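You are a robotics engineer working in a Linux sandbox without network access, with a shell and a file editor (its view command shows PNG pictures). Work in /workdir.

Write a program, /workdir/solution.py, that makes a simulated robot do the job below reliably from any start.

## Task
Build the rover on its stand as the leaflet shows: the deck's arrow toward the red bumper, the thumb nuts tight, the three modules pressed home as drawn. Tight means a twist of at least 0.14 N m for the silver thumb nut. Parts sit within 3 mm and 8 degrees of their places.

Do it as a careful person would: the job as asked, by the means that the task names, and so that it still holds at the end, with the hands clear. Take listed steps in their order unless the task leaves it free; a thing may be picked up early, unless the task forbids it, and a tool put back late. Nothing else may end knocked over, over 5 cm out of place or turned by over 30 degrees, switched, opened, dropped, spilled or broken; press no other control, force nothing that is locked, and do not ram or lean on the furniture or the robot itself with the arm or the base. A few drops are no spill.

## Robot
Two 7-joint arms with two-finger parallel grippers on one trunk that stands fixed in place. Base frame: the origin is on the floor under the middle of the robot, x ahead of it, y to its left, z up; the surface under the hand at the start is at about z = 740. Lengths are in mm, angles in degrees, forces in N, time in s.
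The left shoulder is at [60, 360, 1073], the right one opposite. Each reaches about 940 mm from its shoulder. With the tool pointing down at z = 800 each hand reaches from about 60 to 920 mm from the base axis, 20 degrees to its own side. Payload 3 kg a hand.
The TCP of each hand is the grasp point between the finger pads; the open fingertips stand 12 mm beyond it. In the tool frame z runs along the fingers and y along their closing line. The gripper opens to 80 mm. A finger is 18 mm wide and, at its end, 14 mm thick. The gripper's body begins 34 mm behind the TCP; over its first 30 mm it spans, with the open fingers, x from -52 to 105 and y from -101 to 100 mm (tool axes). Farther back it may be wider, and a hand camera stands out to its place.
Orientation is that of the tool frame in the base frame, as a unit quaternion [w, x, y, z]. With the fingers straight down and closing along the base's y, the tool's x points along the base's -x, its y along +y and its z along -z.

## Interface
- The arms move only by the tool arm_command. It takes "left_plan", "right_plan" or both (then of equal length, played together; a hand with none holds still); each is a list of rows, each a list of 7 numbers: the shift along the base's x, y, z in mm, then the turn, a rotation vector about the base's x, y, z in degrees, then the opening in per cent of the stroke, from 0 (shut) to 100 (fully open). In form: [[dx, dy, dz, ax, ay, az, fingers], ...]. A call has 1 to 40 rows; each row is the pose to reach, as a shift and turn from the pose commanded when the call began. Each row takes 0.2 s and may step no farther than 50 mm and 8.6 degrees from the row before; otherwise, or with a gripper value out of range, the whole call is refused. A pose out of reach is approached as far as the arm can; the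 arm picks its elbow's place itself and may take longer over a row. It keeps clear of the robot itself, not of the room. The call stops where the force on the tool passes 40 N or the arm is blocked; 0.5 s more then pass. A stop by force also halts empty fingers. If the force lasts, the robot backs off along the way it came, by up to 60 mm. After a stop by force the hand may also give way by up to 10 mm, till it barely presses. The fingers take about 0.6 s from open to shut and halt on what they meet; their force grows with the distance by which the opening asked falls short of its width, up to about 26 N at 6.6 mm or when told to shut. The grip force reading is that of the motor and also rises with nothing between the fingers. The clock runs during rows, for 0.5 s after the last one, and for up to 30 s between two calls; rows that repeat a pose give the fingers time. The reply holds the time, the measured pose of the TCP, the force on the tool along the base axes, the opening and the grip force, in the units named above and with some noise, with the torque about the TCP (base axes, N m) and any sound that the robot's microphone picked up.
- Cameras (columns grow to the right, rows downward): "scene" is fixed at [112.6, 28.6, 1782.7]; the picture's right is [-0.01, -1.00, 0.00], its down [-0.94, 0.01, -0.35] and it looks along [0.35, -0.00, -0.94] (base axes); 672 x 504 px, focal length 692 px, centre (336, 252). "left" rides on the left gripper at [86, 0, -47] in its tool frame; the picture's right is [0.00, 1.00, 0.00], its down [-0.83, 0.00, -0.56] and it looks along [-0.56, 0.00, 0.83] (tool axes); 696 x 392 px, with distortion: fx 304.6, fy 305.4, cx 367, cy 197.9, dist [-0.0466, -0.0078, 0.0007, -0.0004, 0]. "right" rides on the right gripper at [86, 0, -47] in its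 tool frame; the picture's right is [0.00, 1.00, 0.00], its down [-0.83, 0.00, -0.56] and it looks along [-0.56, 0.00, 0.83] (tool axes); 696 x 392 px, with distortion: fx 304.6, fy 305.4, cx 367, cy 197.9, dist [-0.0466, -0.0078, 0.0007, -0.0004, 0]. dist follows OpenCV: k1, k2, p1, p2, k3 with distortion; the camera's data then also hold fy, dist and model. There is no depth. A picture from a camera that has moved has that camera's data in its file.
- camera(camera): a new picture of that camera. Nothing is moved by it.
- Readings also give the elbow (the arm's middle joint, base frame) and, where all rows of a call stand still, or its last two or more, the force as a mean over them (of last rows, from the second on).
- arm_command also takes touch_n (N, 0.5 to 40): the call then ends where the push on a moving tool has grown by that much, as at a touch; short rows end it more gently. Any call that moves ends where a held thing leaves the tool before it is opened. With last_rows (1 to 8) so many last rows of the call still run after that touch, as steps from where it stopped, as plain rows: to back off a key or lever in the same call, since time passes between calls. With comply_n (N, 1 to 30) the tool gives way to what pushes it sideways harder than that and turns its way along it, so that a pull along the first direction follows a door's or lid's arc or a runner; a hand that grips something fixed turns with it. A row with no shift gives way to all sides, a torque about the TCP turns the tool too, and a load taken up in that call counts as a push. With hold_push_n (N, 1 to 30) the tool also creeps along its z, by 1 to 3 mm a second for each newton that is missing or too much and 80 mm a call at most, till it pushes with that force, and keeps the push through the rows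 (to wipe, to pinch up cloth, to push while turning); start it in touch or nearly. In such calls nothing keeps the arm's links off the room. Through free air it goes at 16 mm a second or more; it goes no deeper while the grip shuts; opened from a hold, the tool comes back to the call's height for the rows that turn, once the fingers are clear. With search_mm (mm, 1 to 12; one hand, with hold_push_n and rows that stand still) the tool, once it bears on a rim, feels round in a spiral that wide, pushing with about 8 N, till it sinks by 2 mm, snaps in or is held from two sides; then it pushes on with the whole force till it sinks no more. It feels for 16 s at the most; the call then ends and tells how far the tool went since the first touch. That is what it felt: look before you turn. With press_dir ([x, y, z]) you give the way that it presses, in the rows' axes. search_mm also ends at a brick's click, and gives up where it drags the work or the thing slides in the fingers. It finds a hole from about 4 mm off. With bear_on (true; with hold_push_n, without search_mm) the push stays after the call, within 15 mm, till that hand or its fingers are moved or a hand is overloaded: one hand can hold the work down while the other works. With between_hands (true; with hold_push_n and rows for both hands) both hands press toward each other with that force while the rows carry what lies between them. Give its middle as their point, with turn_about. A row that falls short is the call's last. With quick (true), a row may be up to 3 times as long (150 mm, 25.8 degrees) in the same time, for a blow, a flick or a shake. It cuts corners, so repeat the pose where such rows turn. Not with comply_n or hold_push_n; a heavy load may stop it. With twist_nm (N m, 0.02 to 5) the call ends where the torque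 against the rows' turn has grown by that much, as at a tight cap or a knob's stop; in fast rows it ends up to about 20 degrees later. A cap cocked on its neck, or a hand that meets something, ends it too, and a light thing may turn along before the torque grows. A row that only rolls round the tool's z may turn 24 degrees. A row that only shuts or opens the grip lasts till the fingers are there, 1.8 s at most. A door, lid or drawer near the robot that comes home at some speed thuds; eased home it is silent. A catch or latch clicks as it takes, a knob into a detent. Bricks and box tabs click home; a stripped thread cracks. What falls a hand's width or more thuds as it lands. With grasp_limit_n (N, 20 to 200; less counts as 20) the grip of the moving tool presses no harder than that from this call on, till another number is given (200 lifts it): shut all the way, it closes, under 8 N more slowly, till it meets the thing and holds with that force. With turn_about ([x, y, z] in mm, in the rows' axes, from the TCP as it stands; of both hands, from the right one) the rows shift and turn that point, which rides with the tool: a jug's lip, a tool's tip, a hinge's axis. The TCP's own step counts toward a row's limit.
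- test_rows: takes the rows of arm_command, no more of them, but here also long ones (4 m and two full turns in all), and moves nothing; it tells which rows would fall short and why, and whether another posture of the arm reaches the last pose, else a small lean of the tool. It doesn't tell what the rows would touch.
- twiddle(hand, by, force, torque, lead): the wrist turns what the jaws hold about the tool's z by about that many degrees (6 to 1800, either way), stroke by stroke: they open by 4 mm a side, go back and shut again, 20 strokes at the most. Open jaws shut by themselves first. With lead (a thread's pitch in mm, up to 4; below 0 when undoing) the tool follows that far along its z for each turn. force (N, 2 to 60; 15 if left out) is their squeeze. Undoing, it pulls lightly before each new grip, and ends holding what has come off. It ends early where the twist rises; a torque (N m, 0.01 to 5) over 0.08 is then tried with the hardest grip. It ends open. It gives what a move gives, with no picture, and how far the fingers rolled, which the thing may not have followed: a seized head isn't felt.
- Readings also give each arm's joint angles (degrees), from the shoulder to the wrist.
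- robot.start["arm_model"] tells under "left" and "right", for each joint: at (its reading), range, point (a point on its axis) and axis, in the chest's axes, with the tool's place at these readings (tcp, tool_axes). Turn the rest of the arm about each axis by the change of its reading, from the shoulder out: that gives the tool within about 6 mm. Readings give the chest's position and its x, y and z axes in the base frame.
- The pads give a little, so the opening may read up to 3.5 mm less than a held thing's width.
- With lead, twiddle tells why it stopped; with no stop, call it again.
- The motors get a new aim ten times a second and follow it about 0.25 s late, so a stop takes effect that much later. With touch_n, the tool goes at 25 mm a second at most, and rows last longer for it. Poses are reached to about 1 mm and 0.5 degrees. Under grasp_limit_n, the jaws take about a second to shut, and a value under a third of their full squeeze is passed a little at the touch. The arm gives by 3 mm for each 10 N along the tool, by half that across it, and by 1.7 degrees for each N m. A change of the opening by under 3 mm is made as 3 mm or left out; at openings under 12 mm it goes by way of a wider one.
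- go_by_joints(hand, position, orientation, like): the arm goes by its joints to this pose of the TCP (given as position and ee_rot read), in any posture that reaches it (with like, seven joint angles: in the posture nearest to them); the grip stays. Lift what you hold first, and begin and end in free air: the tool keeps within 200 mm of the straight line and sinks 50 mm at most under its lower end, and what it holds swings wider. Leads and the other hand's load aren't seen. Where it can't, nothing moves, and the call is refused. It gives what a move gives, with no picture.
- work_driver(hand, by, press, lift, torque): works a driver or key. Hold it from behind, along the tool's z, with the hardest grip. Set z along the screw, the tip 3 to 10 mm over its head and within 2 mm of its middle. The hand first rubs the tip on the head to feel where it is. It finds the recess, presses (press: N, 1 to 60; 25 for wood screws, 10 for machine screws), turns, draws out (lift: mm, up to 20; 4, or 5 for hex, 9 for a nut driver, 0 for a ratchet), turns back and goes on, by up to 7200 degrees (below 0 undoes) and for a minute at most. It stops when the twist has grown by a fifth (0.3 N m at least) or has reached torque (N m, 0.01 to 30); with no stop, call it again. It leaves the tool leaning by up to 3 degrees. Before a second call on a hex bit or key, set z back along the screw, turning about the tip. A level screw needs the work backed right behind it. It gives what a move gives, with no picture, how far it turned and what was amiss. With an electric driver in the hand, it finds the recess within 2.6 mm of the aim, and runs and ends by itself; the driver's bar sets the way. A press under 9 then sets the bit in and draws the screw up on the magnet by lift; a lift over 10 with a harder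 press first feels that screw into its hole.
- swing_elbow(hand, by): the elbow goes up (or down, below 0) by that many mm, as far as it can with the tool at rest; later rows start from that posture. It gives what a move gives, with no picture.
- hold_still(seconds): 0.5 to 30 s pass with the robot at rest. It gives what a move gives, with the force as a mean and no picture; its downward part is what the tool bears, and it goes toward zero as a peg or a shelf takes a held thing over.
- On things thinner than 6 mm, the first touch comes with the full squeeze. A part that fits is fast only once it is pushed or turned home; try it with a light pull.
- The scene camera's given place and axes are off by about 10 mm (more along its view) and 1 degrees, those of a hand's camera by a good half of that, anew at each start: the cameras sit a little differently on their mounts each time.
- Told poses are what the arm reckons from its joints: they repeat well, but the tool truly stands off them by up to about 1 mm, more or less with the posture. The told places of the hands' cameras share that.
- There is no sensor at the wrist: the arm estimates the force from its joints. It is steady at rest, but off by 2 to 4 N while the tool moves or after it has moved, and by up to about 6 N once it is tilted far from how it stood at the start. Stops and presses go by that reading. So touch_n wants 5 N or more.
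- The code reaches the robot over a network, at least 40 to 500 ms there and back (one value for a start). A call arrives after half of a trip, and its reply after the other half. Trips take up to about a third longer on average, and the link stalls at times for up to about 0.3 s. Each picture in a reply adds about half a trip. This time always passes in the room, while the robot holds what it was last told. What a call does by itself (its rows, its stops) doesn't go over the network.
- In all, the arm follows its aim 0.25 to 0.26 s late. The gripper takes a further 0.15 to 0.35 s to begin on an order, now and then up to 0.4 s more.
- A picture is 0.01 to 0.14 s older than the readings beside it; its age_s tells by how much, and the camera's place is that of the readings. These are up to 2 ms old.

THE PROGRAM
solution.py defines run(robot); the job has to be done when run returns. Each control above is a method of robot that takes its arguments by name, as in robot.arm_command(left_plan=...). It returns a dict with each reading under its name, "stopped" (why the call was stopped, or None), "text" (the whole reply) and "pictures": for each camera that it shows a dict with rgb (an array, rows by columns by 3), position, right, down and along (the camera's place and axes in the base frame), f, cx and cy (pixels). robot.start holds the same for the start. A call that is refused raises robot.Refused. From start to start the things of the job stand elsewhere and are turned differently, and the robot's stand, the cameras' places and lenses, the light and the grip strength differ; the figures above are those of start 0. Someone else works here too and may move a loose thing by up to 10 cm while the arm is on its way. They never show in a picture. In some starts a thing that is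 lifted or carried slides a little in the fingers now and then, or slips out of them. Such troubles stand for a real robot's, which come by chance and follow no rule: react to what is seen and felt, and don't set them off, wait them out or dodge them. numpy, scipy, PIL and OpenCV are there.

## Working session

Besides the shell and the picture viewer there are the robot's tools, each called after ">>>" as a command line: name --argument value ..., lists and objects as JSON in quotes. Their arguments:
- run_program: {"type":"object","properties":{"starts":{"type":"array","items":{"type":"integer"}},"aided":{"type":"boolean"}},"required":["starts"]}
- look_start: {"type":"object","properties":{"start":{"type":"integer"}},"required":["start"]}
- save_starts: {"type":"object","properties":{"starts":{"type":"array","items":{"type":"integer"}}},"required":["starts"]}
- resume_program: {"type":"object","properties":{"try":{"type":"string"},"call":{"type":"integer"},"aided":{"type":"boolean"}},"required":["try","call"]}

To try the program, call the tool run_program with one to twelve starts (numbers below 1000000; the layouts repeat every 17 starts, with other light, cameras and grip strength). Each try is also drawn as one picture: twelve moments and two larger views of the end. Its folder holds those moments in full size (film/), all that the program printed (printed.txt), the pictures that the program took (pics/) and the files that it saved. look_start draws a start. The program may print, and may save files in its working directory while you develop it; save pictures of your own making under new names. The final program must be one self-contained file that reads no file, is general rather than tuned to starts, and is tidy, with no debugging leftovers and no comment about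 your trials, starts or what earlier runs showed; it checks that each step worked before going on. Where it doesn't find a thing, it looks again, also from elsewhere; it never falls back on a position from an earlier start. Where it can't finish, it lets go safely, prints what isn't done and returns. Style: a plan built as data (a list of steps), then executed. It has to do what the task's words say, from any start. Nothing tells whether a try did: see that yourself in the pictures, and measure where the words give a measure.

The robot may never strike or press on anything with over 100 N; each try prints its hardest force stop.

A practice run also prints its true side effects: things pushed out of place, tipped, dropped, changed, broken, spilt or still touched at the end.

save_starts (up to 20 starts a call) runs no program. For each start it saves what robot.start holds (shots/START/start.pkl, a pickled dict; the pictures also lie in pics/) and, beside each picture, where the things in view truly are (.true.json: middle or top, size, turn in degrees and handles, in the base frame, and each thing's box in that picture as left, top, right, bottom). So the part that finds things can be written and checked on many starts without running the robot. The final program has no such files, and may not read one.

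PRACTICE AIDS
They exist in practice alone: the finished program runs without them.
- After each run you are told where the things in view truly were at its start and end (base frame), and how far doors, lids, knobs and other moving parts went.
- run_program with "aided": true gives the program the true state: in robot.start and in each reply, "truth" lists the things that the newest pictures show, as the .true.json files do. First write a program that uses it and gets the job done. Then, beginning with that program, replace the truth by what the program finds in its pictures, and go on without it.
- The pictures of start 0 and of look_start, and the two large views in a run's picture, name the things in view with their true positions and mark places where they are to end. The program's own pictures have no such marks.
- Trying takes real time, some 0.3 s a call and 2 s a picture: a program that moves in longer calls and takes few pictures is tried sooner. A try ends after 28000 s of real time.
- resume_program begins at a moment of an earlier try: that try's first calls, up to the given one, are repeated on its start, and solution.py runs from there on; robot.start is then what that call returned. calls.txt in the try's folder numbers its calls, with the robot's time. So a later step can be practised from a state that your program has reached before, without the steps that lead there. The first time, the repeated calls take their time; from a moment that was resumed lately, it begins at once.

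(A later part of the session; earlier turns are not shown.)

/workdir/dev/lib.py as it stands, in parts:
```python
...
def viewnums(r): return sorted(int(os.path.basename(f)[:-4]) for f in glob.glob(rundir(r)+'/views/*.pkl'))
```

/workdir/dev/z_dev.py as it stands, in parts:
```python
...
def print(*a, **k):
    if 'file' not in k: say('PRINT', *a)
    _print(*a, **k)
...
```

```bash
cd /workdir/dev; ./L 14/12 1150 1182 | grep -v '  \. arm' ; cat vw.py; cat lib.py
```

```text
#1150   . go_ r 0 [399.7,-399.8,1200.0] F [-1.5,2.5,3.2] op 27.0 0.0 q[-5,-39,-1,136,0,83,-6]
#1151   . go_ l 0 [336.2,104.6,831.9] F [0.8,0.1,0.8] op 80.0 0.1 q[35,3,6,160,-2,16,-75]
#1153   look
#1155   . go_ l 0 [297.4,119.8,781.6] F [-1.0,0.2,6.4] op 35.6 0.2 q[67,19,0,159,-104,60,-179]
#1157   look
#1157   confirm thumb nut 0.29/0.67 -0.2 1.0 0.7 -0.9 0.1 -0.3
#1157   identify [-195.  -206.3   10. ] None
#1157 PRINT place the front right thumb nut: the thumb nut isn't where it was
#1159   . go_ l 0 [370.7,111.9,930.6] F [-0.1,0.1,-0.6] op 79.7 0.1 q[41,-11,-3,155,-1,35,-185]
#1161   look
#1162   . go_ l 0 [347.6,150.8,929.9] F [-0.2,0.2,0.7] op 79.7 0.0 q[34,-19,1,163,0,35,-54]
#1164   look
#1165   . go_ l 0 [328.6,117.6,929.7] F [0.0,0.5,0.6] op 79.7 0.2 q[40,-17,2,161,1,36,56]
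#1167   look
#1168   . go_ l 0 [342.1,103.6,930.2] F [-0.3,1.1,-0.2] op 79.7 0.0 q[42,-14,0,158,0,36,102]
#1170   look
#1171   . go_ l 0 [370.9,141.8,930.1] F [-0.6,0.2,0.2] op 79.7 0.1 q[37,-14,-2,158,-1,36,-114]
#1173   look
#1173   identify [-197. -210.   13.] thumb nut 0.56/0.84 (-194.9,-205.9,9.9 t90)
#1173 TAKE thumb nut (-194.9,-205.9,9.9 t90) left c6.5 w21 op35/35 68/23 -> (-100.0,-155.0,14.0 t0)
#1174   . go_ l 0 [336.9,104.8,831.6] F [-0.6,0.4,2.3] op 79.7 0.1 q[38,3,3,160,-1,16,-76]
#1176   look
#1178   . go_ l 0 [295.5,117.9,776.8] F [0.7,1.4,6.5] op 35.3 0.0 q[72,25,0,156,-99,68,-182]
#1180   look
#1180   confirm thumb nut 0.32/0.55 -0.5 0.9 1.9 -0.8 -0.4 0.1
#1180   identify [-194.9 -205.9    9.9] None
#1180 PRINT place the front right thumb nut: the thumb nut isn't where it was
#1182   . go_ l 0 [371.8,111.4,929.7] F [-0.4,0.9,-0.5] op 80.0 0.0 q[40,-11,-1,155,0,36,-185]
# vw.py size cols  run/start:call[,call..][:x,y,z,half | :load,half]
from lib import *
size=int(sys.argv[1]); ims=[]
for a in sys.argv[3:]:
    a=a.split(':')
    for n in a[1].split(','):
        v=getview(a[0],min(viewnums(a[0]),key=lambda k:abs(k-int(n)))); B=[(KINDS[k].shape,p) for k,p in v.things]
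        if len(a)<3: ims.append(cv2.resize(v.rgb,(size,size*392//696),interpolation=cv2.INTER_AREA)); continue
        w=a[2].split(','); c=outward(v.things[v.d['load']][1],B[v.d['load']][0].middle) if w[0]=='load' else np.array(w[:3],float)
        ims.append(crop(v,c,float(w[-1]),[] if len(a)>3 else [b for b in B if length(b[1][:3,3]-c)<120]+[(FIXTURES,np.eye(4))],size))
        cv2.putText(ims[-1],n,(3,14),0,.5,(0,255,0))
save('a',ims,int(sys.argv[2]))
import glob,pickle,time,sys,os
os.environ['OMP_NUM_THREADS']=os.environ['OPENBLAS_NUM_THREADS']='1'
for _f in sorted(glob.glob('/workdir/dev/src/*.py')): exec(compile(open(_f).read(),_f,'exec'))
np.set_printoptions(precision=2,suppress=True,linewidth=170)
def survey_file(s): return glob.glob(f'/workdir/runs/00[78]_start{s or 17}/survey.pkl')[0]
def save(name,ims,cols,sc=1):
    ims=[cv2.resize(np.clip(i,0,255).astype(np.uint8),None,fx=sc,fy=sc,interpolation=cv2.INTER_CUBIC if sc>1 else cv2.INTER_AREA) for i in ims]
    ims=[i if i.ndim==3 else np.dstack([i]*3) for i in ims]
    h=max(i.shape[0] for i in ims); w=max(i.shape[1] for i in ims)
    W=np.zeros((h*((len(ims)+cols-1)//cols),w*cols,3),np.uint8)
    for k,i in enumerate(ims): W[h*(k//cols):h*(k//cols)+i.shape[0],w*(k%cols):w*(k%cols)+i.shape[1]]=i
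    cv2.imwrite('/workdir/v/'+name+'.jpg',W[...,::-1],[1,92])
TRUTH=pickle.load(open('/workdir/dev/truth.pkl','rb'))
NAMES={'wheel drive':'wheel drive','rover battery':'battery','motor driver':'motor driver','rover controller':'controller','range sensor':'range sensor','silver thumb nut':'thumb nut','deck spacer':'spacer','rover deck':'deck'}
def true_kit(s): return pose(np.array([x['centre'] for x in TRUTH[s%17] if x['name']=='rover deck'][0])+(-20,255,-41),turn(-90*Z))
def load(s):
    d=pickle.load(open(survey_file(s),'rb')); c=pickle.load(open(f'/workdir/dev/cache/cal{s}.pkl','rb')); K=pose(c['K'][:3,3],turn(turn_vector(c['K'][:3,:3])*Z))
    return [View(e['pic'],inverse(tool_pose(e['read'],e['hand']))@camera_pose(e['pic']),80).placed(K,c['C'][e['hand']]) for e in d['log']],K,inward(K,c['pts'])
def crop(v,spot,half,bodies=(),size=360,others=()):
    """aimed crop with outlines of bodies"""
    spot=np.array(spot,float); far=length(spot-v.eye); ax=v.pose[:3,:3]@turn_onto(Z,inward(v.pose,spot)); f=size/2*far/half
    st=(np.arange(size)-(size-1)/2)/f; rays=np.dstack([*np.meshgrid(st,st),np.ones((size,size))])@ax.T
    im=np.clip(sample(v.balanced,v.project(v.eye+far*rays),cv2.INTER_CUBIC),0,255); im=(255*(im/255)**.8).astype(np.uint8)
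    for sh,P in bodies:
        k=outline(sh,P,v.eye,[b for b in list(bodies)+list(others) if b[1] is not P])[0]; c=(outward(P,sh.edges[0][k])-v.eye)@ax
        for q in c[:,:2]/c[:,2:]*f+(size-1)/2:
            if abs(q).max()<5000: cv2.circle(im,tuple(np.rint(q*8).astype(int).tolist()),6,(255,0,255),-1,cv2.LINE_AA,3)
    return im
def load4():
    K=true_kit(0); out=[]
    for h,H in (('l','left'),('r','right')):
        x=pickle.load(open(f'/workdir/dev/cal_{h}.pkl','rb'))['x']
        for f in sorted(glob.glob(f'/workdir/runs/004_start0/{h}[0-9]*.pkl')):
            d=pickle.load(open(f,'rb')); r=[v for k,v in d.items() if isinstance(v,dict) and H+'_position' in v][0]
            out.append(View(d['pic'],inverse(tool_pose(r,H))@camera_pose(d['pic']),80).placed(K,nudge(x)))
    return out,K
def rundir(r): return glob.glob(f'/workdir/runs/*{r.split("/")[0]}_start{r.split("/")[1]}')[0]
def getview(r,n):
    d=pickle.load(open(f'{rundir(r)}/views/{n}.pkl','rb')); v=View.__new__(View); v.__dict__.update(d['view']); v.rgb=cv2.imdecode(d['png'],1); v.d=d
    v.things=[(t[0],v.tool@d['held'] if d['load'] is not None and k==d['load'] else t[1]) for k,t in enumerate(d['things'])]
    return v
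def viewnums(r): return sorted(int(os.path.basename(f)[:-4]) for f in glob.glob(rundir(r)+'/views/*.pkl'))
```

```bash
cd /workdir/dev/src; cat b_kit.py; sed -n '/^class Relief/,$p' a_geom.py; grep -nE '^(def|class) ' a_geom.py c_view.py d_fit.py | cut -d: -f3- | tr '\n' ' '
```

```text
# ---------------------------------------------------------------- the kit
# The kit's frame lies on the table under the middle of the chassis: x toward the bumper, z up.

TABLE_HEIGHT, WALL, LEAFLET_WIDTH = 740, 660, 420
MAT_TOP, PLATE_TOP, DECK_TOP, STUD_TOP = 8, 42, 69, 81
CORNERS = [(-1, 1), (1, 1), (-1, -1), (1, -1)]
STUDS = [(40 * a, 36 * b) for a, b in CORNERS]
POCKETS = [(84 * a, 26 * b) for a, b in CORNERS]
BLOCKS = [(x, y) for x in (-280, -190) for y in (17.5, -92.5)]
HOLDERS = [(222, -95, 32), (285, -95, 47), (342, -95, 21.6)]
DECK_ON_RAILS = (255, 20, 23)

TABLE, MAT = box(PALE, (1220, 700, 30), (50, 137, -15)), box(PALE, (780, 280, MAT_TOP), (0, -55, MAT_TOP / 2))
BENCH = Shape([TABLE, MAT], step=6)
SHADE = Shape([box(DARK, (256, 128, 1), (0, 0, MAT_TOP))])
LEAFLET = Shape([box(MIXED, (LEAFLET_WIDTH + 10, 330, 6), (0, 0, 0))], step=10)
CHASSIS = Shape(
    [box(PALE, (232, 92, 3), (0, 0, 40.5)), box(RED, (10, 79, 9), (120, 0, PLATE_TOP))]
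    + [wall for x, y in POCKETS for wall in walls(DARK, (41.1, 35.1), 2, 6.2, (x, y, PLATE_TOP))]
    + walls(DARK, (37.1, 71.1), 2, 6.2, (0, 0, PLATE_TOP))
    + [rod(METAL, 4.5, 38, (x, y, PLATE_TOP + 19)) for x, y in STUDS], step=3)
BOARD = Shape(
    [box(DARK, (130, 70, 31), (0, 0, 23.5)), box(YELLOW, (85, 14, 0.1), (328, -183, MAT_TOP))]
    + [box(DARK, (35.8, 29.8, 22), (x, y, MAT_TOP + 11)) for x, y in BLOCKS]
    + [rod(DARK, 4.2, 6, (10 + 45 * k, -100, MAT_TOP + 3)) for k in range(4)]
    + [wall for x, y, long in HOLDERS for wall in walls(DARK, (6.2, long - 6), 3, 10, (x, y, MAT_TOP))], step=3)
FIXTURES = Shape(CHASSIS.solids + BOARD.solids, step=3)
RAILS = Shape([box(DARK, (9.8, 69.7, 12), (x, 20, MAT_TOP + 6)) for x in (195, 315)], step=3)

DRIVE = Shape([box(BLUE, (40, 34, 20), (0, 0, -0.7)), box(MIXED, (30, 16, 0.1), (0, -2, 9.3)),
               rod(DARK, 59.2, 9.6, (0, 28, 0), 1), rod(YELLOW, 49.2, 10, (0, 28, 0), 1)])
BATTERY = Shape([box(GREEN, (36, 70, 19), (0, 0, 0))] + [box(WHITE, (14.1, 60.2, 0.1), (x, 0, 9.5)) for x in (-8, 8)])
SPACER = Shape([rod(WHITE, 12.1, 23.8, (0, 0, 0)), rod(DARK, 5.4, 23.9, (0, 0, 0))], step=1.2)
NUT = Shape([rod(METAL, 21.4, 9, (0, 0, 1.5)), rod(METAL, 12.5, 3, (0, 0, -4.5)), rod(DARK, 5.4, 12.1, (0, 0, 0))],
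            step=1.5)
DECK = Shape([box(ORANGE, (199.4, 85.6, 3), (0, 0, -1.5)), box(DARK, (19.5, 21.5, 29.6), (0, 0, 14.8)),
              box(DARK, (9, 18.6, 39), (0, 0, 19.5)), box(DARK, (9, 44, 9), (80, 0, 4.5)),
              box(DARK, (9, 28.8, 9), (-78, 0, 4.5))] + [rod(MIXED, 6, 0.1, (x, y, 0)) for x, y in STUDS], step=3)
DRIVER = Shape([box(RED, (34, 40, 0.1), (0, 0, 0)), box(PALE, (34, 40, 1.5), (0, 0, -0.8)),
                box(RED, (34, 40, 0.1), (0, 0, -1.6)), box(DARK, (5.5, 25, 8), (0, 0, -5.6)),
                box(DARK, (15.6, 15.6, 9), (0, 3.1, 4.5))] + [rod(METAL, 6, 6.8, (x, -9, 3.4)) for x in (-12.5, 12.5)])
CONTROLLER = Shape([box(DARK, (21, 51, 1.3), (0, 0, -0.65)), box(DARK, (5.5, 40.4, 8), (0, 0, -5.3)),
                    box(METAL, (7.6, 5.6, 2.6), (0, 25.1, 1.3)), box(METAL, (3.8, 3, 0.8), (4, -9.2, 0.4)),
                    box(METAL, (13, 2.2, 0.1), (0, -14.2, 0)), box(METAL, (16, 3, 0.1), (0, 23.8, 0))]
                   + [box(METAL, (3.6, 4.3, 1.2), (x, 13.8, 0.6)) for x in (-4.1, 4.1)]
                   + [box(METAL, (2.4, 50, 0.6), (x, 0, 0.3)) for x in (-9.3, 9.3)], step=1.5)
SONAR = Shape([box(WHITE, (12, 46, 22), (0, 0, 0)), box(DARK, (5.5, 14.6, 8), (0, 0, -15))]
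              + [rod(METAL, 16, 6, (9, y, 0), 0) for y in (-13, 13)]
              + [rod(DARK, 13.4, 0.1, (12, y, 0), 0) for y in (-13, 13)])

STROKE, FINGERTIP = 80, 12.5
FINGER = Shape([box(DARK, (wide, thick, front - back), (0, thick / 2, (front + back) / 2)) for wide, thick, back, front
                in ((18, 14, -5.5, FINGERTIP), (20, 18, -12, -5.5), (21, 22, -18, -12), (21, 26, -34, -18))])
PALM = Shape([box(WHITE, (40, 202, 30), (0, 0, -49)), box(WHITE, (62, 204, 42), (0, 0, -85)),
              box(WHITE, (26, 30, 38), (-40, 0, -63)), box(DARK, (37, 44, 34), (88.5, 0, -66)),
              box(DARK, (56, 30, 30), (54, 0, -83)), rod(WHITE, 120, 130, (0, 0, -171))])


def finger_poses(opening):
    """Where the two fingers are in the tool frame."""
    return [pose(opening / 2 * Y), pose(-opening / 2 * Y, turn(180 * Z))]


# Two opposite faces that the jaws can hold: their middle, the size of the box that they bound, the axis
# across them, and how much less this grip is liked than the best one.
Grip = namedtuple("Grip", "centre size axis cost", defaults=[0])
Grasps = namedtuple("Grasps", "tools widths costs families")


class Kind:
    """A sort of part: how it looks, where jaws hold it, which ways up it can rest, and which turns leave it alike."""

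    def __init__(self, name, count, shape, grips, steady_rests, other_rests=(), alike=(0 * Z,)):
        self.name, self.count, self.shape, self.grips = name, count, shape, grips
        self.steady_rests, self.rests = unit(steady_rests), unit([steady_rests[0], *other_rests, *steady_rests[1:]])
        self.alike, self.round = pose(axes=turn(np.array(alike))), len(alike) > 2
        self.skin = np.concatenate(shape.rims)
        self.corners = self.skin[np.unique(np.argmax(self.skin @ directions(80).T, 0))]

    @cached_property
    def sketches(self):
        """For each direction of sight: edge points, their tangents, face points, their paints, and both weights."""
        shape, rows = self.shape, []
        points, normals, areas, colours = shape.faces(shape.step)
        for sight in SIGHTS:
            eye = shape.middle + 200 * sight
            shown = outline(shape, np.eye(4), eye)[0]
            drawn = length(np.cross(shape.edges[1][shown], sight))
            bare = shape.cast(eye, unit(points - eye))[0] > length(points - eye) - 0.05
            telling = bare * areas * abs(normals @ sight) * np.where(colours > METAL, 1, 0.12)
            e, f = (np.searchsorted(np.cumsum(w), (np.arange(48) + 0.5) / 48 * w.sum()) for w in (drawn, telling))
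            rows.append((shape.edges[0][shown[e]].T, shape.edges[1][shown[e]].T, points[f].T, colours[f],
                         drawn.sum(), telling.sum()))
        edges, tangents, faces, colours, drawn, telling = map(np.array, zip(*rows))
        return *map(np.float32, (edges, tangents, faces)), colours, drawn / drawn.mean(), telling / telling.mean()

    @cached_property
    def grasps(self):
        """Tool poses in the part's frame at which the pads hold it well and nothing else of the hand meets it."""
        found = []
        for grip in self.grips:
            across, half = np.eye(3)[grip.axis], np.array(grip.size) / 2 * (np.arange(3) != grip.axis)
            face = np.array(list(itertools.product(*(h * spaced(h, 1.5) for h in half))))
            width, step = grip.size[grip.axis], np.clip(half.max() / 5, 1.5, 4)
            shifts = np.array([(a * step, 0, b) for a in range(-5, 6) for b in np.arange(-half.max() - 12, 4, 0.7 * step)])
            for degrees in np.arange(0, 360, 7.5):
                along = turn(degrees * across) @ np.roll(across, 1)
                axes = np.c_[np.cross(across, along), across, along]
                pads = face @ axes - shifts[:, None]
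                depth = np.minimum(9 - abs(pads[..., 0]), np.minimum(FINGERTIP - 0.5 - pads[..., 2], pads[..., 2] + 7))
                hold = np.minimum(ramp(depth, 0, 2.5).sum(1) / np.sum(length(face) < 7.5), 1)
                kept, hold = shifts[hold > 0.33], hold[hold > 0.33]
                skin = (self.skin[::2] - grip.centre) @ axes - kept[:, None]
                beside = np.maximum(abs(skin[..., 0]) - 10, skin[..., 2] - FINGERTIP)
                room = np.minimum(np.where(abs(skin[..., 1]) > width / 2 + 0.3, beside, 9), skin[..., 2] + 33).min(1)
                lever = (self.shape.middle - grip.centre) @ axes - kept - 4 * Z
                costs = grip.cost + 3 * (1 - hold) ** 2 + 0.03 * abs(lever[:, 0]) + 0.01 * abs(lever[:, 2]) + ramp(room, 5, 1)
                tools, costs = pose(grip.centre + kept @ axes.T, axes)[room > 2], costs[room > 2]
                for flip in (0,) if self.round else (0, 180):
                    found.append((tools @ pose(axes=turn(flip * Z)), width + 0 * costs, costs, len(found) + 0 * costs))
        return Grasps(*(np.concatenate(column) for column in zip(*found)))


SIGHTS = directions(160)
ROUND = [a * Z for a in range(0, 360, 15)]
KINDS = {kind.name: kind for kind in [
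    Kind("deck", 1, DECK, [Grip((0, 0, 18), (19.5, 21.5, 22), 1), Grip((0, 0, 18), (19.5, 21.5, 22), 0, 0.3)], [Z]),
    Kind("wheel drive", 4, DRIVE,
         [Grip((0, 0, -0.7), (40, 34, 20), 0), Grip((0, 0, -0.7), (40, 34, 20), 2, 0.3)]
         + [Grip((x, 28, z), (14, 10, 14), 1, 1.0) for x, _, z in turn(np.outer(range(0, 360, 45), Y)) @ (21 * X)]
         + [Grip((0, 28, 0), (59.2, 10, 0), 0, 1.5), Grip((0, 28, 0), (0, 10, 59.2), 2, 1.5)],
         [(0, 0.44, 0.9), Y, -Y, (0.97, 0.24, 0), (-0.97, 0.24, 0), (0, 0.42, -0.91)]),
    Kind("battery", 1, BATTERY, [Grip((0, 0, 0), (36, 70, 19), 0), Grip((0, 0, 0), (36, 70, 19), 2, 0.3),
                                 Grip((0, 0, 0), (36, 70, 19), 1, 1)], [Z, X, -X, -Z, Y, -Y], [], [0 * Z, 180 * Z]),
    Kind("motor driver", 1, DRIVER, [Grip((0, 0, -0.8), (34, 40, 0), 0), Grip((0, 0, -0.8), (34, 40, 0), 1, 0.1),
                                     Grip((0, 3.1, 4.5), (15.6, 15.6, 9), 1, 0.6)],
         [Z, (0.5, 0, 0.87), (-0.5, 0, 0.87), -Z]),
    Kind("controller", 1, CONTROLLER, [Grip((0, 0, -0.6), (21, 51, 0), 0), Grip((0, 1.2, 0), (8, 53.4, 0), 1, 1.5)],
         [Z, (1, 0, 1), (-1, 0, 1), -Z]),
    Kind("range sensor", 1, SONAR, [Grip((0, 0, 0), (12, 46, 22), 1), Grip((3, 0, 0), (18, 16, 10), 0, 1),
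                                    Grip((0, 0, -4), (5.5, 14.6, 30), 2, 1)], [X, Y, -Y, -X, -Z], [Z]),
    Kind("thumb nut", 4, NUT, [Grip((0, 0, 1.5), (0, 21.4, 9), 1), Grip((0, 0, 0), (9, 9, 12), 2, 0.5)], [Z, X, -Z], [], ROUND),
    Kind("spacer", 4, SPACER, [Grip((0, 0, 0), (0, 12, 24), 1), Grip((0, 0, 0), (8, 8, 24), 2, 0.5)], [Z, X], [],
         ROUND + [turn(half / 2) @ (180 * X) for half in ROUND]),
]}
def unit(v): def length(v): def ramp(value, zero, one): def angle(a, b): def turn(vector): def turn_vector(matrix): def turn_onto(a, b): def pose(at=(0, 0, 0), axes=np.eye(3)): def nudge(six): def inverse(p): def moved(p, shift): def outward(p, points): def carried(poses, points): def inward(p, points): def difference(a, b): def stepped(p, six): def apart(a, b): def directions(count): def box(paint, size, at): def rod(paint, diameter, long, at, axis=2): def walls(paint, inner, thick, high, at): def spaced(half, step): def ring(solid, step): class Shape: def cast(bodies, eye, rays): def outline(shape, where, eye, others=(), wanted=True): def sample(image, uv, smooth=cv2.INTER_LINEAR): def nearest(maps, uv, layers=0): def blur(image, sigma): def grow(image, radius): def paints(image): def slopes(image): def camera_pose(picture): class View: def locate_kit(views): def calibrate(views): def match_edges(shape, where, view, others, reach): def edge_misses(matches, where): def fit(shape, start, views, others=(), doubt=(20, 30), reaches=(4, 2.5, 1.5)): 
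```

```bash
cd /workdir/dev/src; cat e_find.py
```

```text
# ---------------------------------------------------------------- finding parts

RANDOM = np.random.default_rng(0)
PATCH = 96
Patch = namedtuple("Patch", "view camera gains doubled shown")
Finding = namedtuple("Finding", "score share kind pose")


def aimed_patch(view, spot, radius, others):
    """A small picture aimed at a spot: what speaks for each paint, and for edges, beyond what known bodies explain."""
    far, axes = length(spot - view.eye), view.pose[:3, :3] @ turn_onto(Z, inward(view.pose, spot))
    focal, middle = 22 * far / radius, (PATCH - 1) / 2
    steps = (np.arange(PATCH) - middle) / focal
    rays = unit(np.dstack([*np.meshgrid(steps, steps), np.ones((PATCH, PATCH))])) @ axes.T
    uv = view.project(view.eye + far * rays)
    image = sample(blur(view.balanced, max(0.6, 0.5 * view.focal[0] / focal)), uv)
    depth, behind = (a.reshape(PATCH, PATCH) for a in cast(others, view.eye, rays.reshape(-1, 3)))
    backed, shaded = (np.isfinite(s.cast(view.eye, rays.reshape(-1, 3))[0]).reshape(PATCH, PATCH) for s in (BENCH, SHADE))
    backed &= ~shaded | np.isfinite(depth)
    shown = view.shows(uv) & (depth > far - 0.3 * radius)
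    maps = paints(image)
    gains = (maps - np.where(backed, np.take_along_axis(maps, behind[None], 0), 0.8)) * shown
    power, direction = slopes(image)
    known = cv2.morphologyEx(np.uint8(behind + np.isfinite(depth)), cv2.MORPH_GRADIENT, np.ones((3, 3))) > 0
    doubled = direction / (power + 3 * np.sqrt(power) + 2) * shown * np.where(known, 0.3, 1)
    camera = np.array([[focal, 0, middle], [0, focal, middle], Z]) @ inverse(pose(view.eye, axes))[:3]
    return Patch(view, camera, gains, doubled, shown[PATCH // 2 - 12:PATCH // 2 + 12, PATCH // 2 - 12:PATCH // 2 + 12].mean())


def score_poses(kind, poses, patches, sigma):
    """How well the pictures speak for a part in each of these poses."""
    edges, tangents, faces, colours, drawn, telling = kind.sketches
    total = np.zeros(len(poses))
    for patch in patches:
        sight = np.einsum("nji,nj->ni", poses[:, :3, :3], patch.view.eye - poses[:, :3, 3]) - kind.shape.middle
        k = np.argmax(sight @ SIGHTS.T, 1)
        camera = np.float32(patch.camera @ poses)
        e, f = (camera[..., :3] @ points[k] + camera[..., 3:] for points in (edges, faces))
        t = camera[..., :3] @ tangents[k]
        e, f = e[:, :2] / e[:, 2:], f[:, :2] / f[:, 2:]
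        u, v = (t[:, :2] - e * t[:, 2:]).swapaxes(0, 1)
        met = nearest(blur(patch.doubled.real, sigma) + 1j * blur(patch.doubled.imag, sigma), e.swapaxes(1, 2))
        total += drawn[k] * np.mean((met.real * (v * v - u * u) - 2 * met.imag * u * v) / (u * u + v * v + 1e-6), 1)
        gains = np.array([blur(gain, sigma) for gain in patch.gains])
        total += telling[k] * nearest(gains, f.swapaxes(1, 2), colours[k]).mean(1)
    return total / (sum(patch.shown for patch in patches) + 0.1)


def best_views(views, spot, radius, others, count):
    """Near views of a spot that little hides, from directions as different as may be."""
    worth = []
    for view in views:
        probes = spot + 0.6 * radius * directions(14)
        bare = cast(others, view.eye, unit(probes - view.eye))[0] > length(spot - view.eye) - 0.3 * radius
        worth.append(ramp(np.mean(bare & view.shows(view.project(probes))), 0.3, 1) / length(spot - view.eye) ** 2)
    worth, sights, chosen = np.array(worth), np.array([view.eye - spot for view in views]), []
    while len(chosen) < count and worth.max() > 0:
        chosen.append(worth.argmax())
        worth *= ramp(angle(sights, sights[chosen[-1]]), 1, 45)
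    return [views[k] for k in chosen]


def unlike(kind, a, b):
    """How far poses b are from pose a, in mm and degrees, where the part's symmetry is granted."""
    if not kind.round:
        turned = np.min([apart(a @ alike, b)[1] for alike in kind.alike], 0)
    else:
        turned = np.min([angle(s * a[:3, 2], b[..., :3, 2]) for s in np.unique(np.rint(kind.alike[:, 2, 2]))], 0)
    return length(b[..., :3, 3] - a[:3, 3]), turned


def likest(kind, a, b):
    """Of the poses that look like b, the one that is nearest to a."""
    if kind.round:
        axis = max((s * b[:3, 2] for s in np.rint(kind.alike[:, 2, 2])), key=a[:3, 2].dot)
        return pose(b[:3, 3], turn_onto(a[:3, 2], axis) @ a[:3, :3])
    return min(b @ kind.alike, key=lambda other: apart(a, other)[1])


def shaken(kind, poses, mm, degrees):
    """Poses shifted, and turned about the part's middle, by chance."""
    six = RANDOM.normal(size=(len(poses), 6)) * np.repeat([mm, degrees], 3) * RANDOM.uniform(0.2, 1.2, (len(poses), 1))
    return poses @ pose(kind.shape.middle) @ pose(six[:, :3], turn(six[:, 3:])) @ pose(-kind.shape.middle)


def resting_poses(kind, spot, spread, relief, count=5000):
    """Poses in which a part may lie near a spot."""
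    upright = np.array([turn_onto(rest, Z) for rest in kind.rests])
    tilts = RANDOM.normal(size=(count, 3)) * RANDOM.choice([0, 0, 12, 30], (count, 1))
    chosen = (len(upright) * RANDOM.random(count) ** 1.7).astype(int)
    axes = turn(RANDOM.uniform(0, 360, (count, 1)) * Z) @ turn(tilts) @ upright[chosen]
    poses = pose(spot + RANDOM.normal(size=(count, 3)) * spread - axes @ kind.shape.middle, axes)
    corners = carried(poses, kind.corners)
    ground = np.where(RANDOM.random((count, 1)) < 0.5, relief.at(corners), BARE_BENCH.at(corners))
    return moved(poses, (np.maximum(ground, 0) - corners[..., 2]).max(1)[:, None] * Z)


def search(kind, spot, guesses, views, others):
    """The pose of a part near a spot that the pictures speak most for."""
    radius = kind.shape.radius
    views = best_views(views, spot, min(radius, 40), others, 4)
    patches = [aimed_patch(view, spot, radius, others) for view in views]

    def leaders(poses, sigma, count):
        scores, kept = score_poses(kind, poses, patches, sigma), []
        poses = poses[np.argsort(-scores)[:20 * count]]
        while len(poses) and len(kept) < count:
            kept.append(poses[0])
            mm, degrees = unlike(kind, poses[0], poses)
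            poses = poses[(mm > 0.25 * radius) | (degrees > 25)]
        return np.array(kept)

    def climb(poses, sigma, sizes):
        for size in sizes:
            brood = shaken(kind, np.repeat(poses, 50, 0), size * radius, 90 * size)
            brood[::50] = poses
            scores = score_poses(kind, brood, patches, sigma).reshape(-1, 50)
            poses = brood[50 * np.arange(len(poses)) + scores.argmax(1)]
        return poses

    poses = leaders(climb(leaders(guesses, 1.8, 20), 1.2, (0.12, 0.09, 0.06)), 1, 4)
    if score_poses(kind, poses, patches, 0.6).max() < 0.3:
        return Finding(0, 0, kind, poses[0])
    over = pose(kind.shape.middle) @ pose(axes=turn([180 * X, 180 * Y, 180 * Z, 90 * Z, -90 * Z])) @ pose(-kind.shape.middle)
    poses = leaders(climb(np.concatenate([poses, poses[0] @ over]), 0.7, (0.08, 0.06, 0.04, 0.03, 0.02)), 0.6, 3)
    fits = [fit(kind.shape, start, views, others, (2, 5), (2.5, 1.5)) for start in poses]
    scores = score_poses(kind, np.array([where for where, _ in fits]), patches, 0.6)
    return max((Finding(score, share, kind, where) for score, (where, share) in zip(scores, fits)),
               key=lambda finding: finding.score + 0.5 * finding.share)


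def sunk(kind, where, others):
    """The share of a part that would lie deep within the bench or other bodies."""
    points = outward(where, kind.skin)
    return np.any([shape.distance(inward(at, points)) < -2.5 for shape, at in [(BENCH, np.eye(4)), *others]], 0).mean()


def identify(spot, kinds, views, others, relief):
    """Which of these kinds of part lies at a spot, and how; None if none does."""
    patches = [aimed_patch(view, spot, 14, others) for view in best_views(views, spot, 14, others, 3)]
    if not patches:
        return None
    present = np.mean([np.maximum(patch.gains, 0).mean((1, 2)) for patch in patches], 0)
    findings = []
    for kind in kinds:
        tints = np.intersect1d(kind.shape.paint, (BLUE, YELLOW, GREEN, RED, ORANGE))
        if len(tints) and present[tints].sum() < 0.02:
            continue
        findings.append(search(kind, spot, resting_poses(kind, spot, 3 + 0.2 * kind.shape.radius, relief), views, others))
        for _ in range(2):
            if findings[-1].score > 0.6 and findings[-1].share < 0.68 and not kind.round:
                middle = outward(findings[-1].pose, kind.shape.middle)
                findings.append(search(kind, middle, resting_poses(kind, middle, 2.5, relief), views, others))
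        if findings[-1].score > 1 and findings[-1].share > 0.68 and not kind.round:
            break
    findings = [finding for finding in findings if sunk(finding.kind, finding.pose, others) < 0.15]
    best = max(filter(credible, findings), key=merit, default=None)
    return best if best and max(finding.score for finding in findings) < best.score + 0.4 else None


def confirm(kind, where, views, others, doubt=(3, 6)):
    """The finding that comes of fitting a part where it is thought to be; None where no picture shows the place."""
    spot, radius = outward(where, kind.shape.middle), kind.shape.radius
    views = best_views(views, spot, min(radius, 30), others, 4)
    if not views:
        return None
    where, share = fit(kind.shape, where, views, others, doubt, (5, 2.5, 1.5))
    patches = [aimed_patch(view, spot, radius, others) for view in views]
    return Finding(score_poses(kind, where[None], patches, 0.6)[0], share, kind, where)


def merit(finding):
    return finding.share + 0.3 * finding.score


def credible(finding):
    pale, plain_to_see = finding.kind.shape.paint[0] <= METAL, finding.score > 0.7 and not finding.kind.round
    return finding.score > (0.34 if pale else 0.62) and finding.share > (0.5 if plain_to_see else 0.62)


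class Relief:
    """The heights of the workplace, in cells of a millimetre, and the tool poses that have come to grief in it."""

    ORIGIN, SIZE = np.array([-700, -330]), (1460, 830)

    def __init__(self, heights=None, shunned=()):
        self.heights = np.full(self.SIZE[::-1], -200, np.float32) if heights is None else heights
        self.shunned = shunned

    def at(self, points):
        return nearest(self.heights, points[..., :2] - self.ORIGIN)

    @cached_property
    def wider(self):
        """The relief with everything in it widened, by each of several margins."""
        reliefs, heights, reached = {}, self.heights, 0
        for margin in (1, 2, 4, 6, 10, 15, 22):
            heights, reached = grow(heights, margin - reached), margin
            reliefs[margin] = Relief(heights)
        return reliefs

    def plus(self, bodies):
        heights = self.heights.copy()
        for shape, where in bodies:
            corners = outward(where, list(itertools.product(*zip(shape.low, shape.high))))[:, :2] - self.ORIGIN
            (left, top), (right, bottom) = np.clip([corners.min(0), corners.max(0) + 2], 0, self.SIZE).astype(int)
            rows, cols = (grid.ravel() for grid in np.mgrid[top:bottom, left:right])
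            eye = np.r_[corners.mean(0) + self.ORIGIN, 1e6]
            for k in range(0, len(rows), 20000):
                cells = rows[k:k + 20000], cols[k:k + 20000]
                rays = unit(np.c_[np.transpose(cells[::-1]) + self.ORIGIN, 0 * cells[0]] - eye)
                heights[cells] = np.maximum(heights[cells], eye[2] + rays[:, 2] * cast([(shape, where)], eye, rays)[0])
        return Relief(heights, self.shunned)


BARE_BENCH = Relief().plus([(BENCH, np.eye(4))])


def odd_spots(views, bodies, centre, radius):
    """Places, the plainest first, where the pictures agree on something that the known bodies don't explain."""
    low, high = TABLE.centre - TABLE.half + (30, 3, 0), TABLE.centre + TABLE.half - (40, 230, 0)
    low, high = np.maximum(low, centre - radius), np.minimum(high, centre + radius)
    if (high - low)[:2].min() < 10:
        return []
    grid = np.stack(np.meshgrid(np.arange(low[0], high[0], 4), np.arange(low[1], high[1], 4), (5, 13, 22, 32)), -1)
    ground = BARE_BENCH.plus(bodies).at(grid)
    grid[..., 2] += np.where(ndimage.minimum_filter(ground, (7, 7, 1)) > 20, np.minimum(ground, 80), BARE_BENCH.at(grid))
    votes, weights = 0, 0.3
    for view in views:
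        uv = view.project(grid)
        weight = view.shows(uv) * (1 - nearest(view.cover(bodies, 5), uv)) * np.minimum(250 / length(grid - view.eye), 1.1) ** 4
        votes, weights = votes + weight * nearest(view.busy, uv / 2), weights + weight
    odd = ndimage.gaussian_filter(votes / weights, (1.2, 1.2, 0))
    odd += 0.5 * ndimage.gaussian_filter(odd, (3, 3, 0))
    peaks = (odd == ndimage.maximum_filter(odd, (7, 7, 9))) & (odd > 0.4)
    return list(grid[peaks][np.argsort(-odd[peaks])])


def locate_leaflet(views, points):
    """The slanted board behind the mat: its plane from the points that were seen on it, its ends from their brightness."""
    points = points[(points[:, 1] > 130) & (points[:, 2] > 8) & (abs(points[:, 0]) < 450)]
    most, board = 12, None
    for yaw, slope in itertools.product(range(-20, 21), range(35, 76, 5)):
        axes = turn(yaw * Z) @ turn(slope * X)
        local = points @ axes
        level = np.median(local[:, 2]) if len(points) else 0
        flat = local[abs(local[:, 2] - level) < 2.5]
        if len(flat) > most:
            middle = np.percentile(flat[:, 0], (2, 98)).mean(), 160 - level / np.tan(np.radians(slope)), level
            most, board = len(flat), pose(axes @ middle, axes)
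    if board is None:
        return []
    strip = outward(board, np.dstack(np.meshgrid(np.arange(-300, 300), np.arange(-150, -70, 2), 0)))
    total, count = 0, 1e-3
    for view in views:
        uv = view.project(strip)
        total, count = total + view.shows(uv) * sample(view.balanced, uv).mean(2), count + view.shows(uv)
    rise = np.gradient(ndimage.gaussian_filter1d((total / count).mean(0), 1.5))
    return [(LEAFLET, board @ pose((np.argmax(rise[:-LEAFLET_WIDTH] - rise[LEAFLET_WIDTH:]) + LEAFLET_WIDTH / 2 - 300) * X))]


def locate_clutter(views):
    """Large coloured things that lie on the table beside the mat."""
    cell = 10
    low, high = TABLE.centre - TABLE.half, TABLE.centre + TABLE.half
    grid = np.dstack(np.meshgrid(np.arange(low[0], high[0], cell), np.arange(low[1], 400, cell), 15.0))
    votes, count = 0, 0.1
    for view in views:
        uv = view.project(grid)
        colours = sample(view.balanced, uv)
        votes, count = votes + view.shows(uv) * (colours.min(2) < 0.55 * colours.max(2)), count + view.shows(uv)
    labels, _ = ndimage.label((votes / count > 0.6) & (BARE_BENCH.at(grid) < 1))
    large = (labels > 0) & (np.bincount(labels.ravel())[labels] > 120)
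    strips = [grid[run][:, 0] for run in ndimage.find_objects(ndimage.label(large, [(0, 1, 0)] * 3)[0])]
    solids = [box(MIXED, (2 * cell, cell * (len(strip) + 1), 50), strip.mean(0)) for strip in strips]
    return [(Shape(solids, step=20), np.eye(4))] if solids else []
```

```bash
cd /workdir/dev; python vw.py 520 3 14/12:1153,1157,1161 14/12:1153,1157,1161:-195,-206,10,35; grep -E "TAKE|PRINT|STEP|NOTE" ../runs/014_start2/log.txt | cut -c1-140 | sed -n 4,62p
```

```text
#82 STEP 3 place the rear left wheel drive sim 120 real 143 cpu 26
#82 TAKE wheel drive (-194.1,-175.7,23.3 t26) right c2.1 w40 op54/49 26/0 -> (-84.0,26.0,52.7 t0)
#89 PRINT place the rear left wheel drive: the right hand was stopped on its way
#89 TAKE wheel drive (-387.3,-108.9,21.4 t33) left c2.0 w40 op54/49 33/0 -> (-84.0,26.0,52.7 t0)
#117 STEP 4 place the front left wheel drive sim 207 real 210 cpu 32
#117 TAKE wheel drive (-194.1,-175.7,23.3 t26) right c2.4 w10 op24/24 26/0 -> (84.0,26.0,52.7 t0)
#152 STEP 5 place the rear right wheel drive sim 266 real 264 cpu 35
#152 TAKE wheel drive (-285.2,-34.6,24.0 t26) left c2.0 w10 op24/24 27/8 -> (-84.0,-26.0,52.7 t0)
#180 STEP 6 place the front right wheel drive sim 310 real 303 cpu 36
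#180 TAKE wheel drive (-197.5,95.9,16.8 t37) left c2.5 w59 op73/73 22/15 -> (84.0,-26.0,52.7 t0)
#213 STEP 7 place the battery sim 362 real 356 cpu 38
#213 TAKE battery (-24.2,-163.8,18.1 t1) left c0.4 w36 op50/50 1/0 -> (0.0,0.0,51.5 t0)
#249 STEP 8 place the rear left spacer sim 414 real 414 cpu 40
#249 TAKE spacer (44.7,-73.9,19.9 t179) left c0.7 w12 op26/26 16/15 -> (-40.0,36.0,55.0 t0)
#292 STEP 9 place the front left spacer sim 474 real 485 cpu 42
#292 TAKE spacer (64.7,123.4,11.8 t3) left c1.0 w12 op26/26 13/15 -> (40.0,36.0,55.0 t0)
#330 STEP 10 place the rear right spacer sim 528 real 536 cpu 43
#330 TAKE spacer (142.8,-81.2,19.9 t179) left c0.2 w12 op26/26 1/0 -> (-40.0,-36.0,55.0 t0)
#341   NOTE ['stopped in row 1 (left hand): the force on the tool passed its limit at 40 N (the readings are from after the stop); the comma
#370 STEP 11 place the front right spacer sim 582 real 609 cpu 44
#370 TAKE spacer (97.7,-187.1,19.6 t0) left c0.1 w12 op26/26 0/0 -> (40.0,-36.0,55.0 t0)
#411 STEP 12 check the parts under the deck sim 641 real 681 cpu 46
#425 STEP 13 place the deck sim 662 real 699 cpu 50
#425 TAKE deck (255.1,20.1,22.9 t0) right c0.2 w22 op36/36 0/0 -> (0.0,0.0,69.0 t0)
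#461 STEP 14 place the rear left thumb nut sim 717 real 766 cpu 51
#461 TAKE thumb nut (262.9,-158.5,13.9 t2) left c1.2 w21 op35/35 2/0 -> (-40.0,36.0,79.0 t0)
#491 STEP 15 tighten the rear left thumb nut sim 770 real 818 cpu 55
#554 STEP 16 place the front left thumb nut sim 899 real 1033 cpu 56
#554 TAKE thumb nut (172.4,-202.2,9.0 t49) left c2.5 w21 op35/35 5/45 -> (40.0,36.0,79.0 t0)
#586 STEP 17 tighten the front left thumb nut sim 949 real 1088 cpu 59
#652 STEP 18 place the rear right thumb nut sim 1081 real 1332 cpu 59
#652 TAKE thumb nut (9.9,77.3,13.7 t1) left c2.8 w21 op35/35 30/30 -> (-50.0,-145.0,14.0 t0)
#660 PRINT place the rear right thumb nut: the thumb nut isn't where it was
#815 TAKE thumb nut (-105.2,-206.9,10.7 t90) left c6.3 w21 op35/35 67/23 -> (40.0,-175.0,14.0 t0)
#822 PRINT place the rear right thumb nut: the left hand was stopped on its way
#896 PRINT place the rear right thumb nut: the left hand was stopped on its way
#1046 TAKE thumb nut (-105.0,-206.7,10.2 t90) right c8.4 w21 op40/35 24/68 -> (-70.0,-175.0,14.1 t0)
#1066 TAKE thumb nut (-69.6,-173.2,14.1 t6) right c0.6 w21 op35/35 2/7 -> (-40.0,-36.0,79.0 t0)
#1098 STEP 19 tighten the rear right thumb nut sim 1744 real 1912 cpu 140
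#1173 STEP 20 place the front right thumb nut sim 1894 real 2146 cpu 140
#1173 PRINT place the front right thumb nut: no thumb nut lies where a hand can take it
#1319 PRINT place the front right thumb nut: no thumb nut lies where a hand can take it
#1464 PRINT place the front right thumb nut: no thumb nut lies where a hand can take it
#1613 PRINT place the front right thumb nut: no thumb nut lies where a hand can take it
#1764 PRINT place the front right thumb nut: no thumb nut lies where a hand can take it
#1913 PRINT place the front right thumb nut: no thumb nut lies where a hand can take it
#2063 PRINT place the front right thumb nut: no thumb nut lies where a hand can take it
#2208 PRINT place the front right thumb nut: no thumb nut lies where a hand can take it
#2354 PRINT place the front right thumb nut: no thumb nut lies where a hand can take it
#2499 PRINT place the front right thumb nut: no thumb nut lies where a hand can take it
#2499 PRINT Not done: place the front right thumb nut, tighten the front right thumb nut, place the controller, press the controller, place 
```

View /workdir/v/a.jpg

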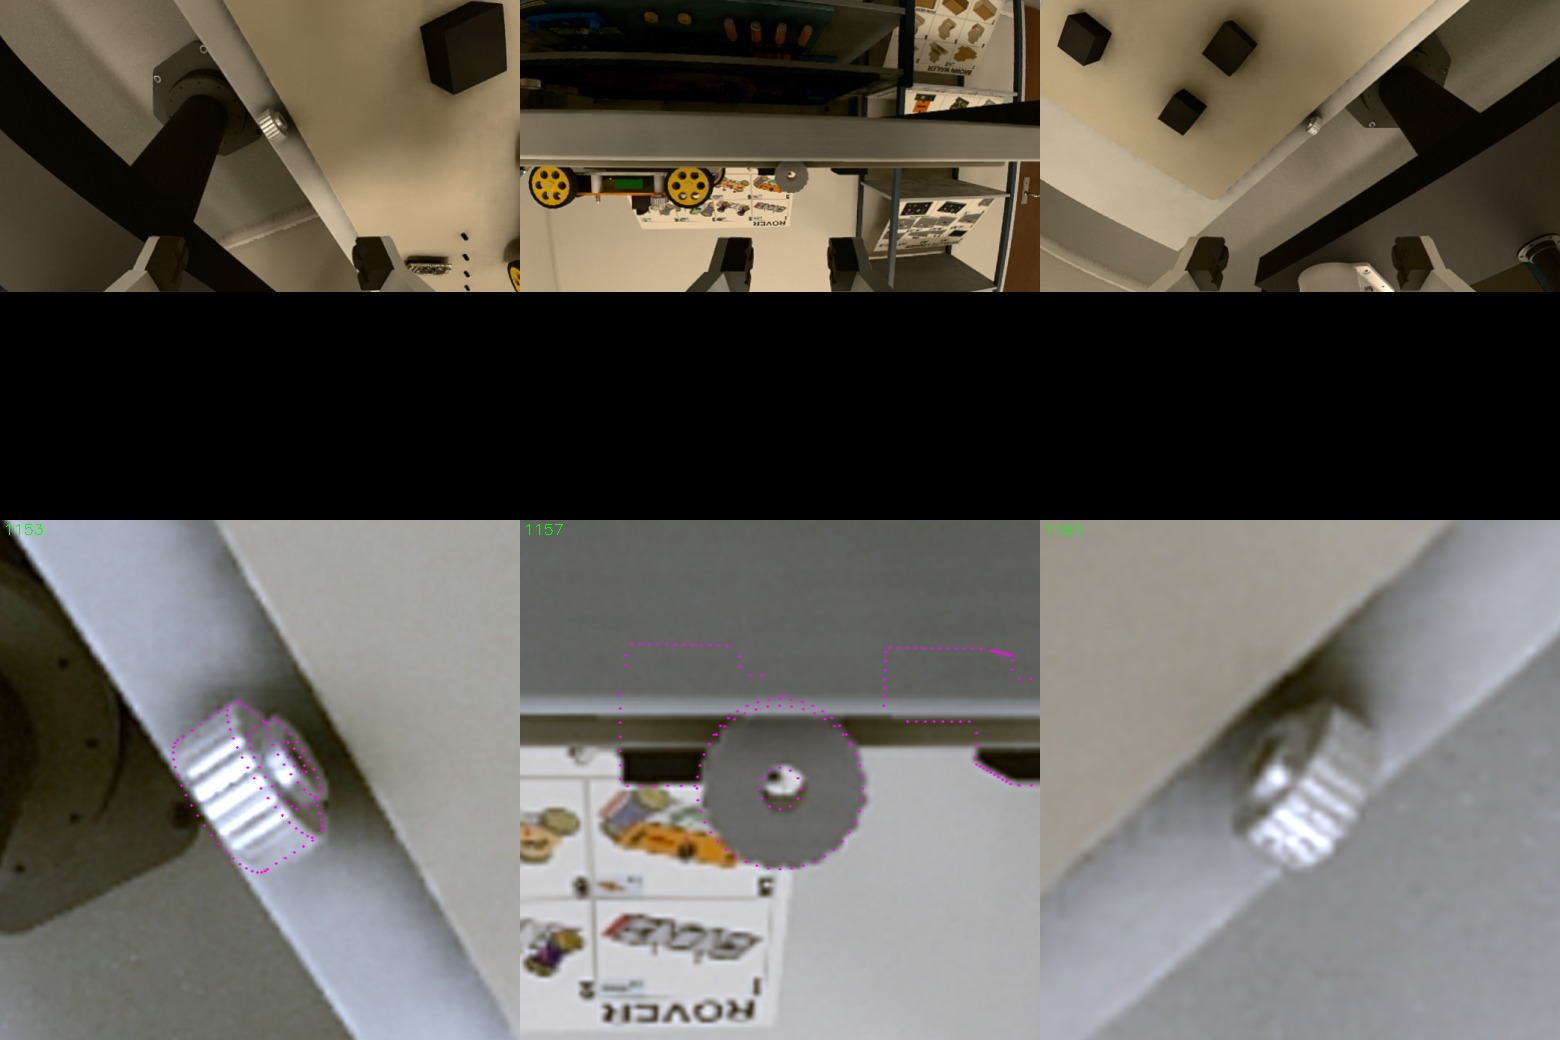

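```bash
cd /workdir/dev; ./L 14/2 330 345; ./L 14/2 652 700 | grep -v '  \. ' | grep -v look; python -c "
from lib import *
print(viewnums('14/2')[:140])"
```

```text
#330   look
#330   fit locate_seat 0.62 1.1 0.2 -0.0 -0.0 0.0 0.0
#330   fit locate_seat 0.67 1.2 -0.3 -0.0 0.0 0.0 0.4
#330  seat 1.1 0.2 -0.0 -0.0 0.0 0.0
#330   confirm spacer 0.23/0.85 -1.2 -1.2 0.4 -0.4 -0.1 0.1
#330 STEP 10 place the rear right spacer sim 528 real 536 cpu 43
#330 TAKE spacer (142.8,-81.2,19.9 t179) left c0.2 w12 op26/26 1/0 -> (-40.0,-36.0,55.0 t0)
#331   . arm l 2 [499.0,-17.9,868.8] F [-0.8,-0.3,-0.8] op 26.5 0.1 q[40,28,1,108,-6,58,-13]
#332   . go_ l 0 [387.1,-121.1,868.9] F [1.0,0.7,0.4] op 26.5 0.1 q[54,22,1,120,-1,37,-3]
#333   . arm l 4 [386.8,-121.8,832.7] F [-0.5,0.3,1.7] op 26.5 0.0 q[54,27,1,120,-1,33,-3]
#335   look
#336   . go_ l 0 [378.3,-109.9,815.9] F [-0.7,-0.1,2.0] op 26.5 0.2 q[53,27,2,122,0,30,-88]
#338   look
#338   confirm spacer 0.91/0.89 0.0 -0.8 -0.3 1.4 -0.2 -0.1
#338  refind 0.0 -0.8 -0.3 1.1 0.1 0.0
#339   . arm l 7 [376.1,-110.6,786.4] F [-1.2,-0.1,1.9] op 26.5 0.0 q[54,31,1,122,-1,26,-87]
#339   settle True 1 0.3 -0.1 0.6 -0.1 -0.1 0.2
#340   . arm l 5 [376.2,-110.3,765.8] F [-1.0,-0.1,1.5] op 26.5 0.1 q[53,34,1,121,-2,24,-86]
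#340   settle True 1 -0.0 -0.0 -0.0 -0.1 -0.1 0.2
#341   . arm l 2 [376.3,-110.4,765.8] F [-0.8,0.3,1.2] op 12.2 39.4 q[53,34,1,121,-2,24,-86]
#341   NOTE ['stopped in row 1 (left hand): the force on the tool passed its limit at 40 N (the readings are from after the stop); the commanded pose 
#342   . arm l 6 [376.2,-109.9,789.6] F [-1.7,0.3,-0.1] op 11.6 38.8 q[53,30,2,122,-2,26,-86]
#343   . arm l 5 [376.1,-110.5,872.8] F [-1.1,0.8,-1.6] op 11.6 38.5 q[52,20,3,123,-1,36,-87]
#344   . go_ l 0 [421.8,72.8,872.9] F [-0.2,-0.3,0.5] op 11.3 39.3 q[37,6,0,144,0,28,-51]
#345   . arm l 3 [422.0,72.8,851.1] F [-0.7,0.6,1.8] op 11.3 39.4 q[37,9,0,144,0,25,-51]
#652   fit locate_seat 0.50 0.2 -0.3 -0.0 -0.0 -0.0 -0.1
#652   fit locate_seat 0.65 0.3 -0.3 -0.0 -0.0 -0.0 -0.6
#652  seat 0.7 -0.7 -0.0 -0.0 -0.0 -0.6
#652   confirm thumb nut 0.47/0.68 0.2 -0.2 0.1 0.6 0.2 0.0
#652   confirm thumb nut 0.45/0.72 1.0 -0.8 -0.9 0.7 -0.5 -0.0
#652   confirm thumb nut 0.14/0.42 -1.0 0.8 0.8 -0.5 -0.3 -0.0
#652 STEP 18 place the rear right thumb nut sim 1081 real 1332 cpu 59
#652 TAKE thumb nut (9.9,77.3,13.7 t1) left c2.8 w21 op35/35 30/30 -> (-50.0,-145.0,14.0 t0)
#660   confirm thumb nut -0.31/0.21 0.4 -0.1 -0.9 0.2 -0.3 0.0
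#660   identify [ 9.9 77.3 13.7] None
#660 PRINT place the rear right thumb nut: the thumb nut isn't where it was
#676   identify [-52.1  59.3  13. ] None
#676   identify [-52.1  59.3  13. ] None
#676   identify [-52.1  59.3  13. ] None
#686   identify [-48.1  63.3  13. ] None
#686   identify [-48.1  63.3  13. ] None
#686   identify [-48.1  63.3  13. ] None
#695   identify [-48.1  63.3  13. ] None
#695   identify [-48.1  63.3  13. ] None
#695   identify [-48.1  63.3  13. ] None
[4, 6, 10, 13, 16, 19, 22, 25, 28, 31, 34, 37, 40, 44, 48, 51, 54, 57, 60, 63, 66, 69, 72, 75, 78, 82, 86, 93, 99, 108, 117, 122, 128, 137, 152, 156, 162, 171, 180, 184, 190, 201, 213, 218, 222, 233, 249, 252, 257, 269, 272, 292, 295, 300, 309, 330, 335, 338, 347, 370, 375, 378, 387, 411, 416, 419, 422, 425, 429, 434, 443, 461, 466, 470, 479, 491, 497, 554, 559, 563, 572, 586, 592, 652, 656, 660, 664, 667, 670, 673, 676, 680, 683, 686, 689, 692, 695, 698, 701, 704, 708, 711, 714, 717, 720, 723, 726, 729, 732, 735, 738, 743, 746, 749, 752, 755, 758, 761, 764, 767, 770, 773, 777, 782, 785, 788, 791, 794, 797, 800, 803, 806, 809, 812, 815, 819, 826, 829, 832, 835]
```

```bash
cd /workdir/dev; python vw.py 300 5 14/2:295,419,422,656,660,664,667,670,673,676:-20,68,13,60  14/2:680,683,686,689,692:-48,58,13,35
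```

```text
(no output)
```

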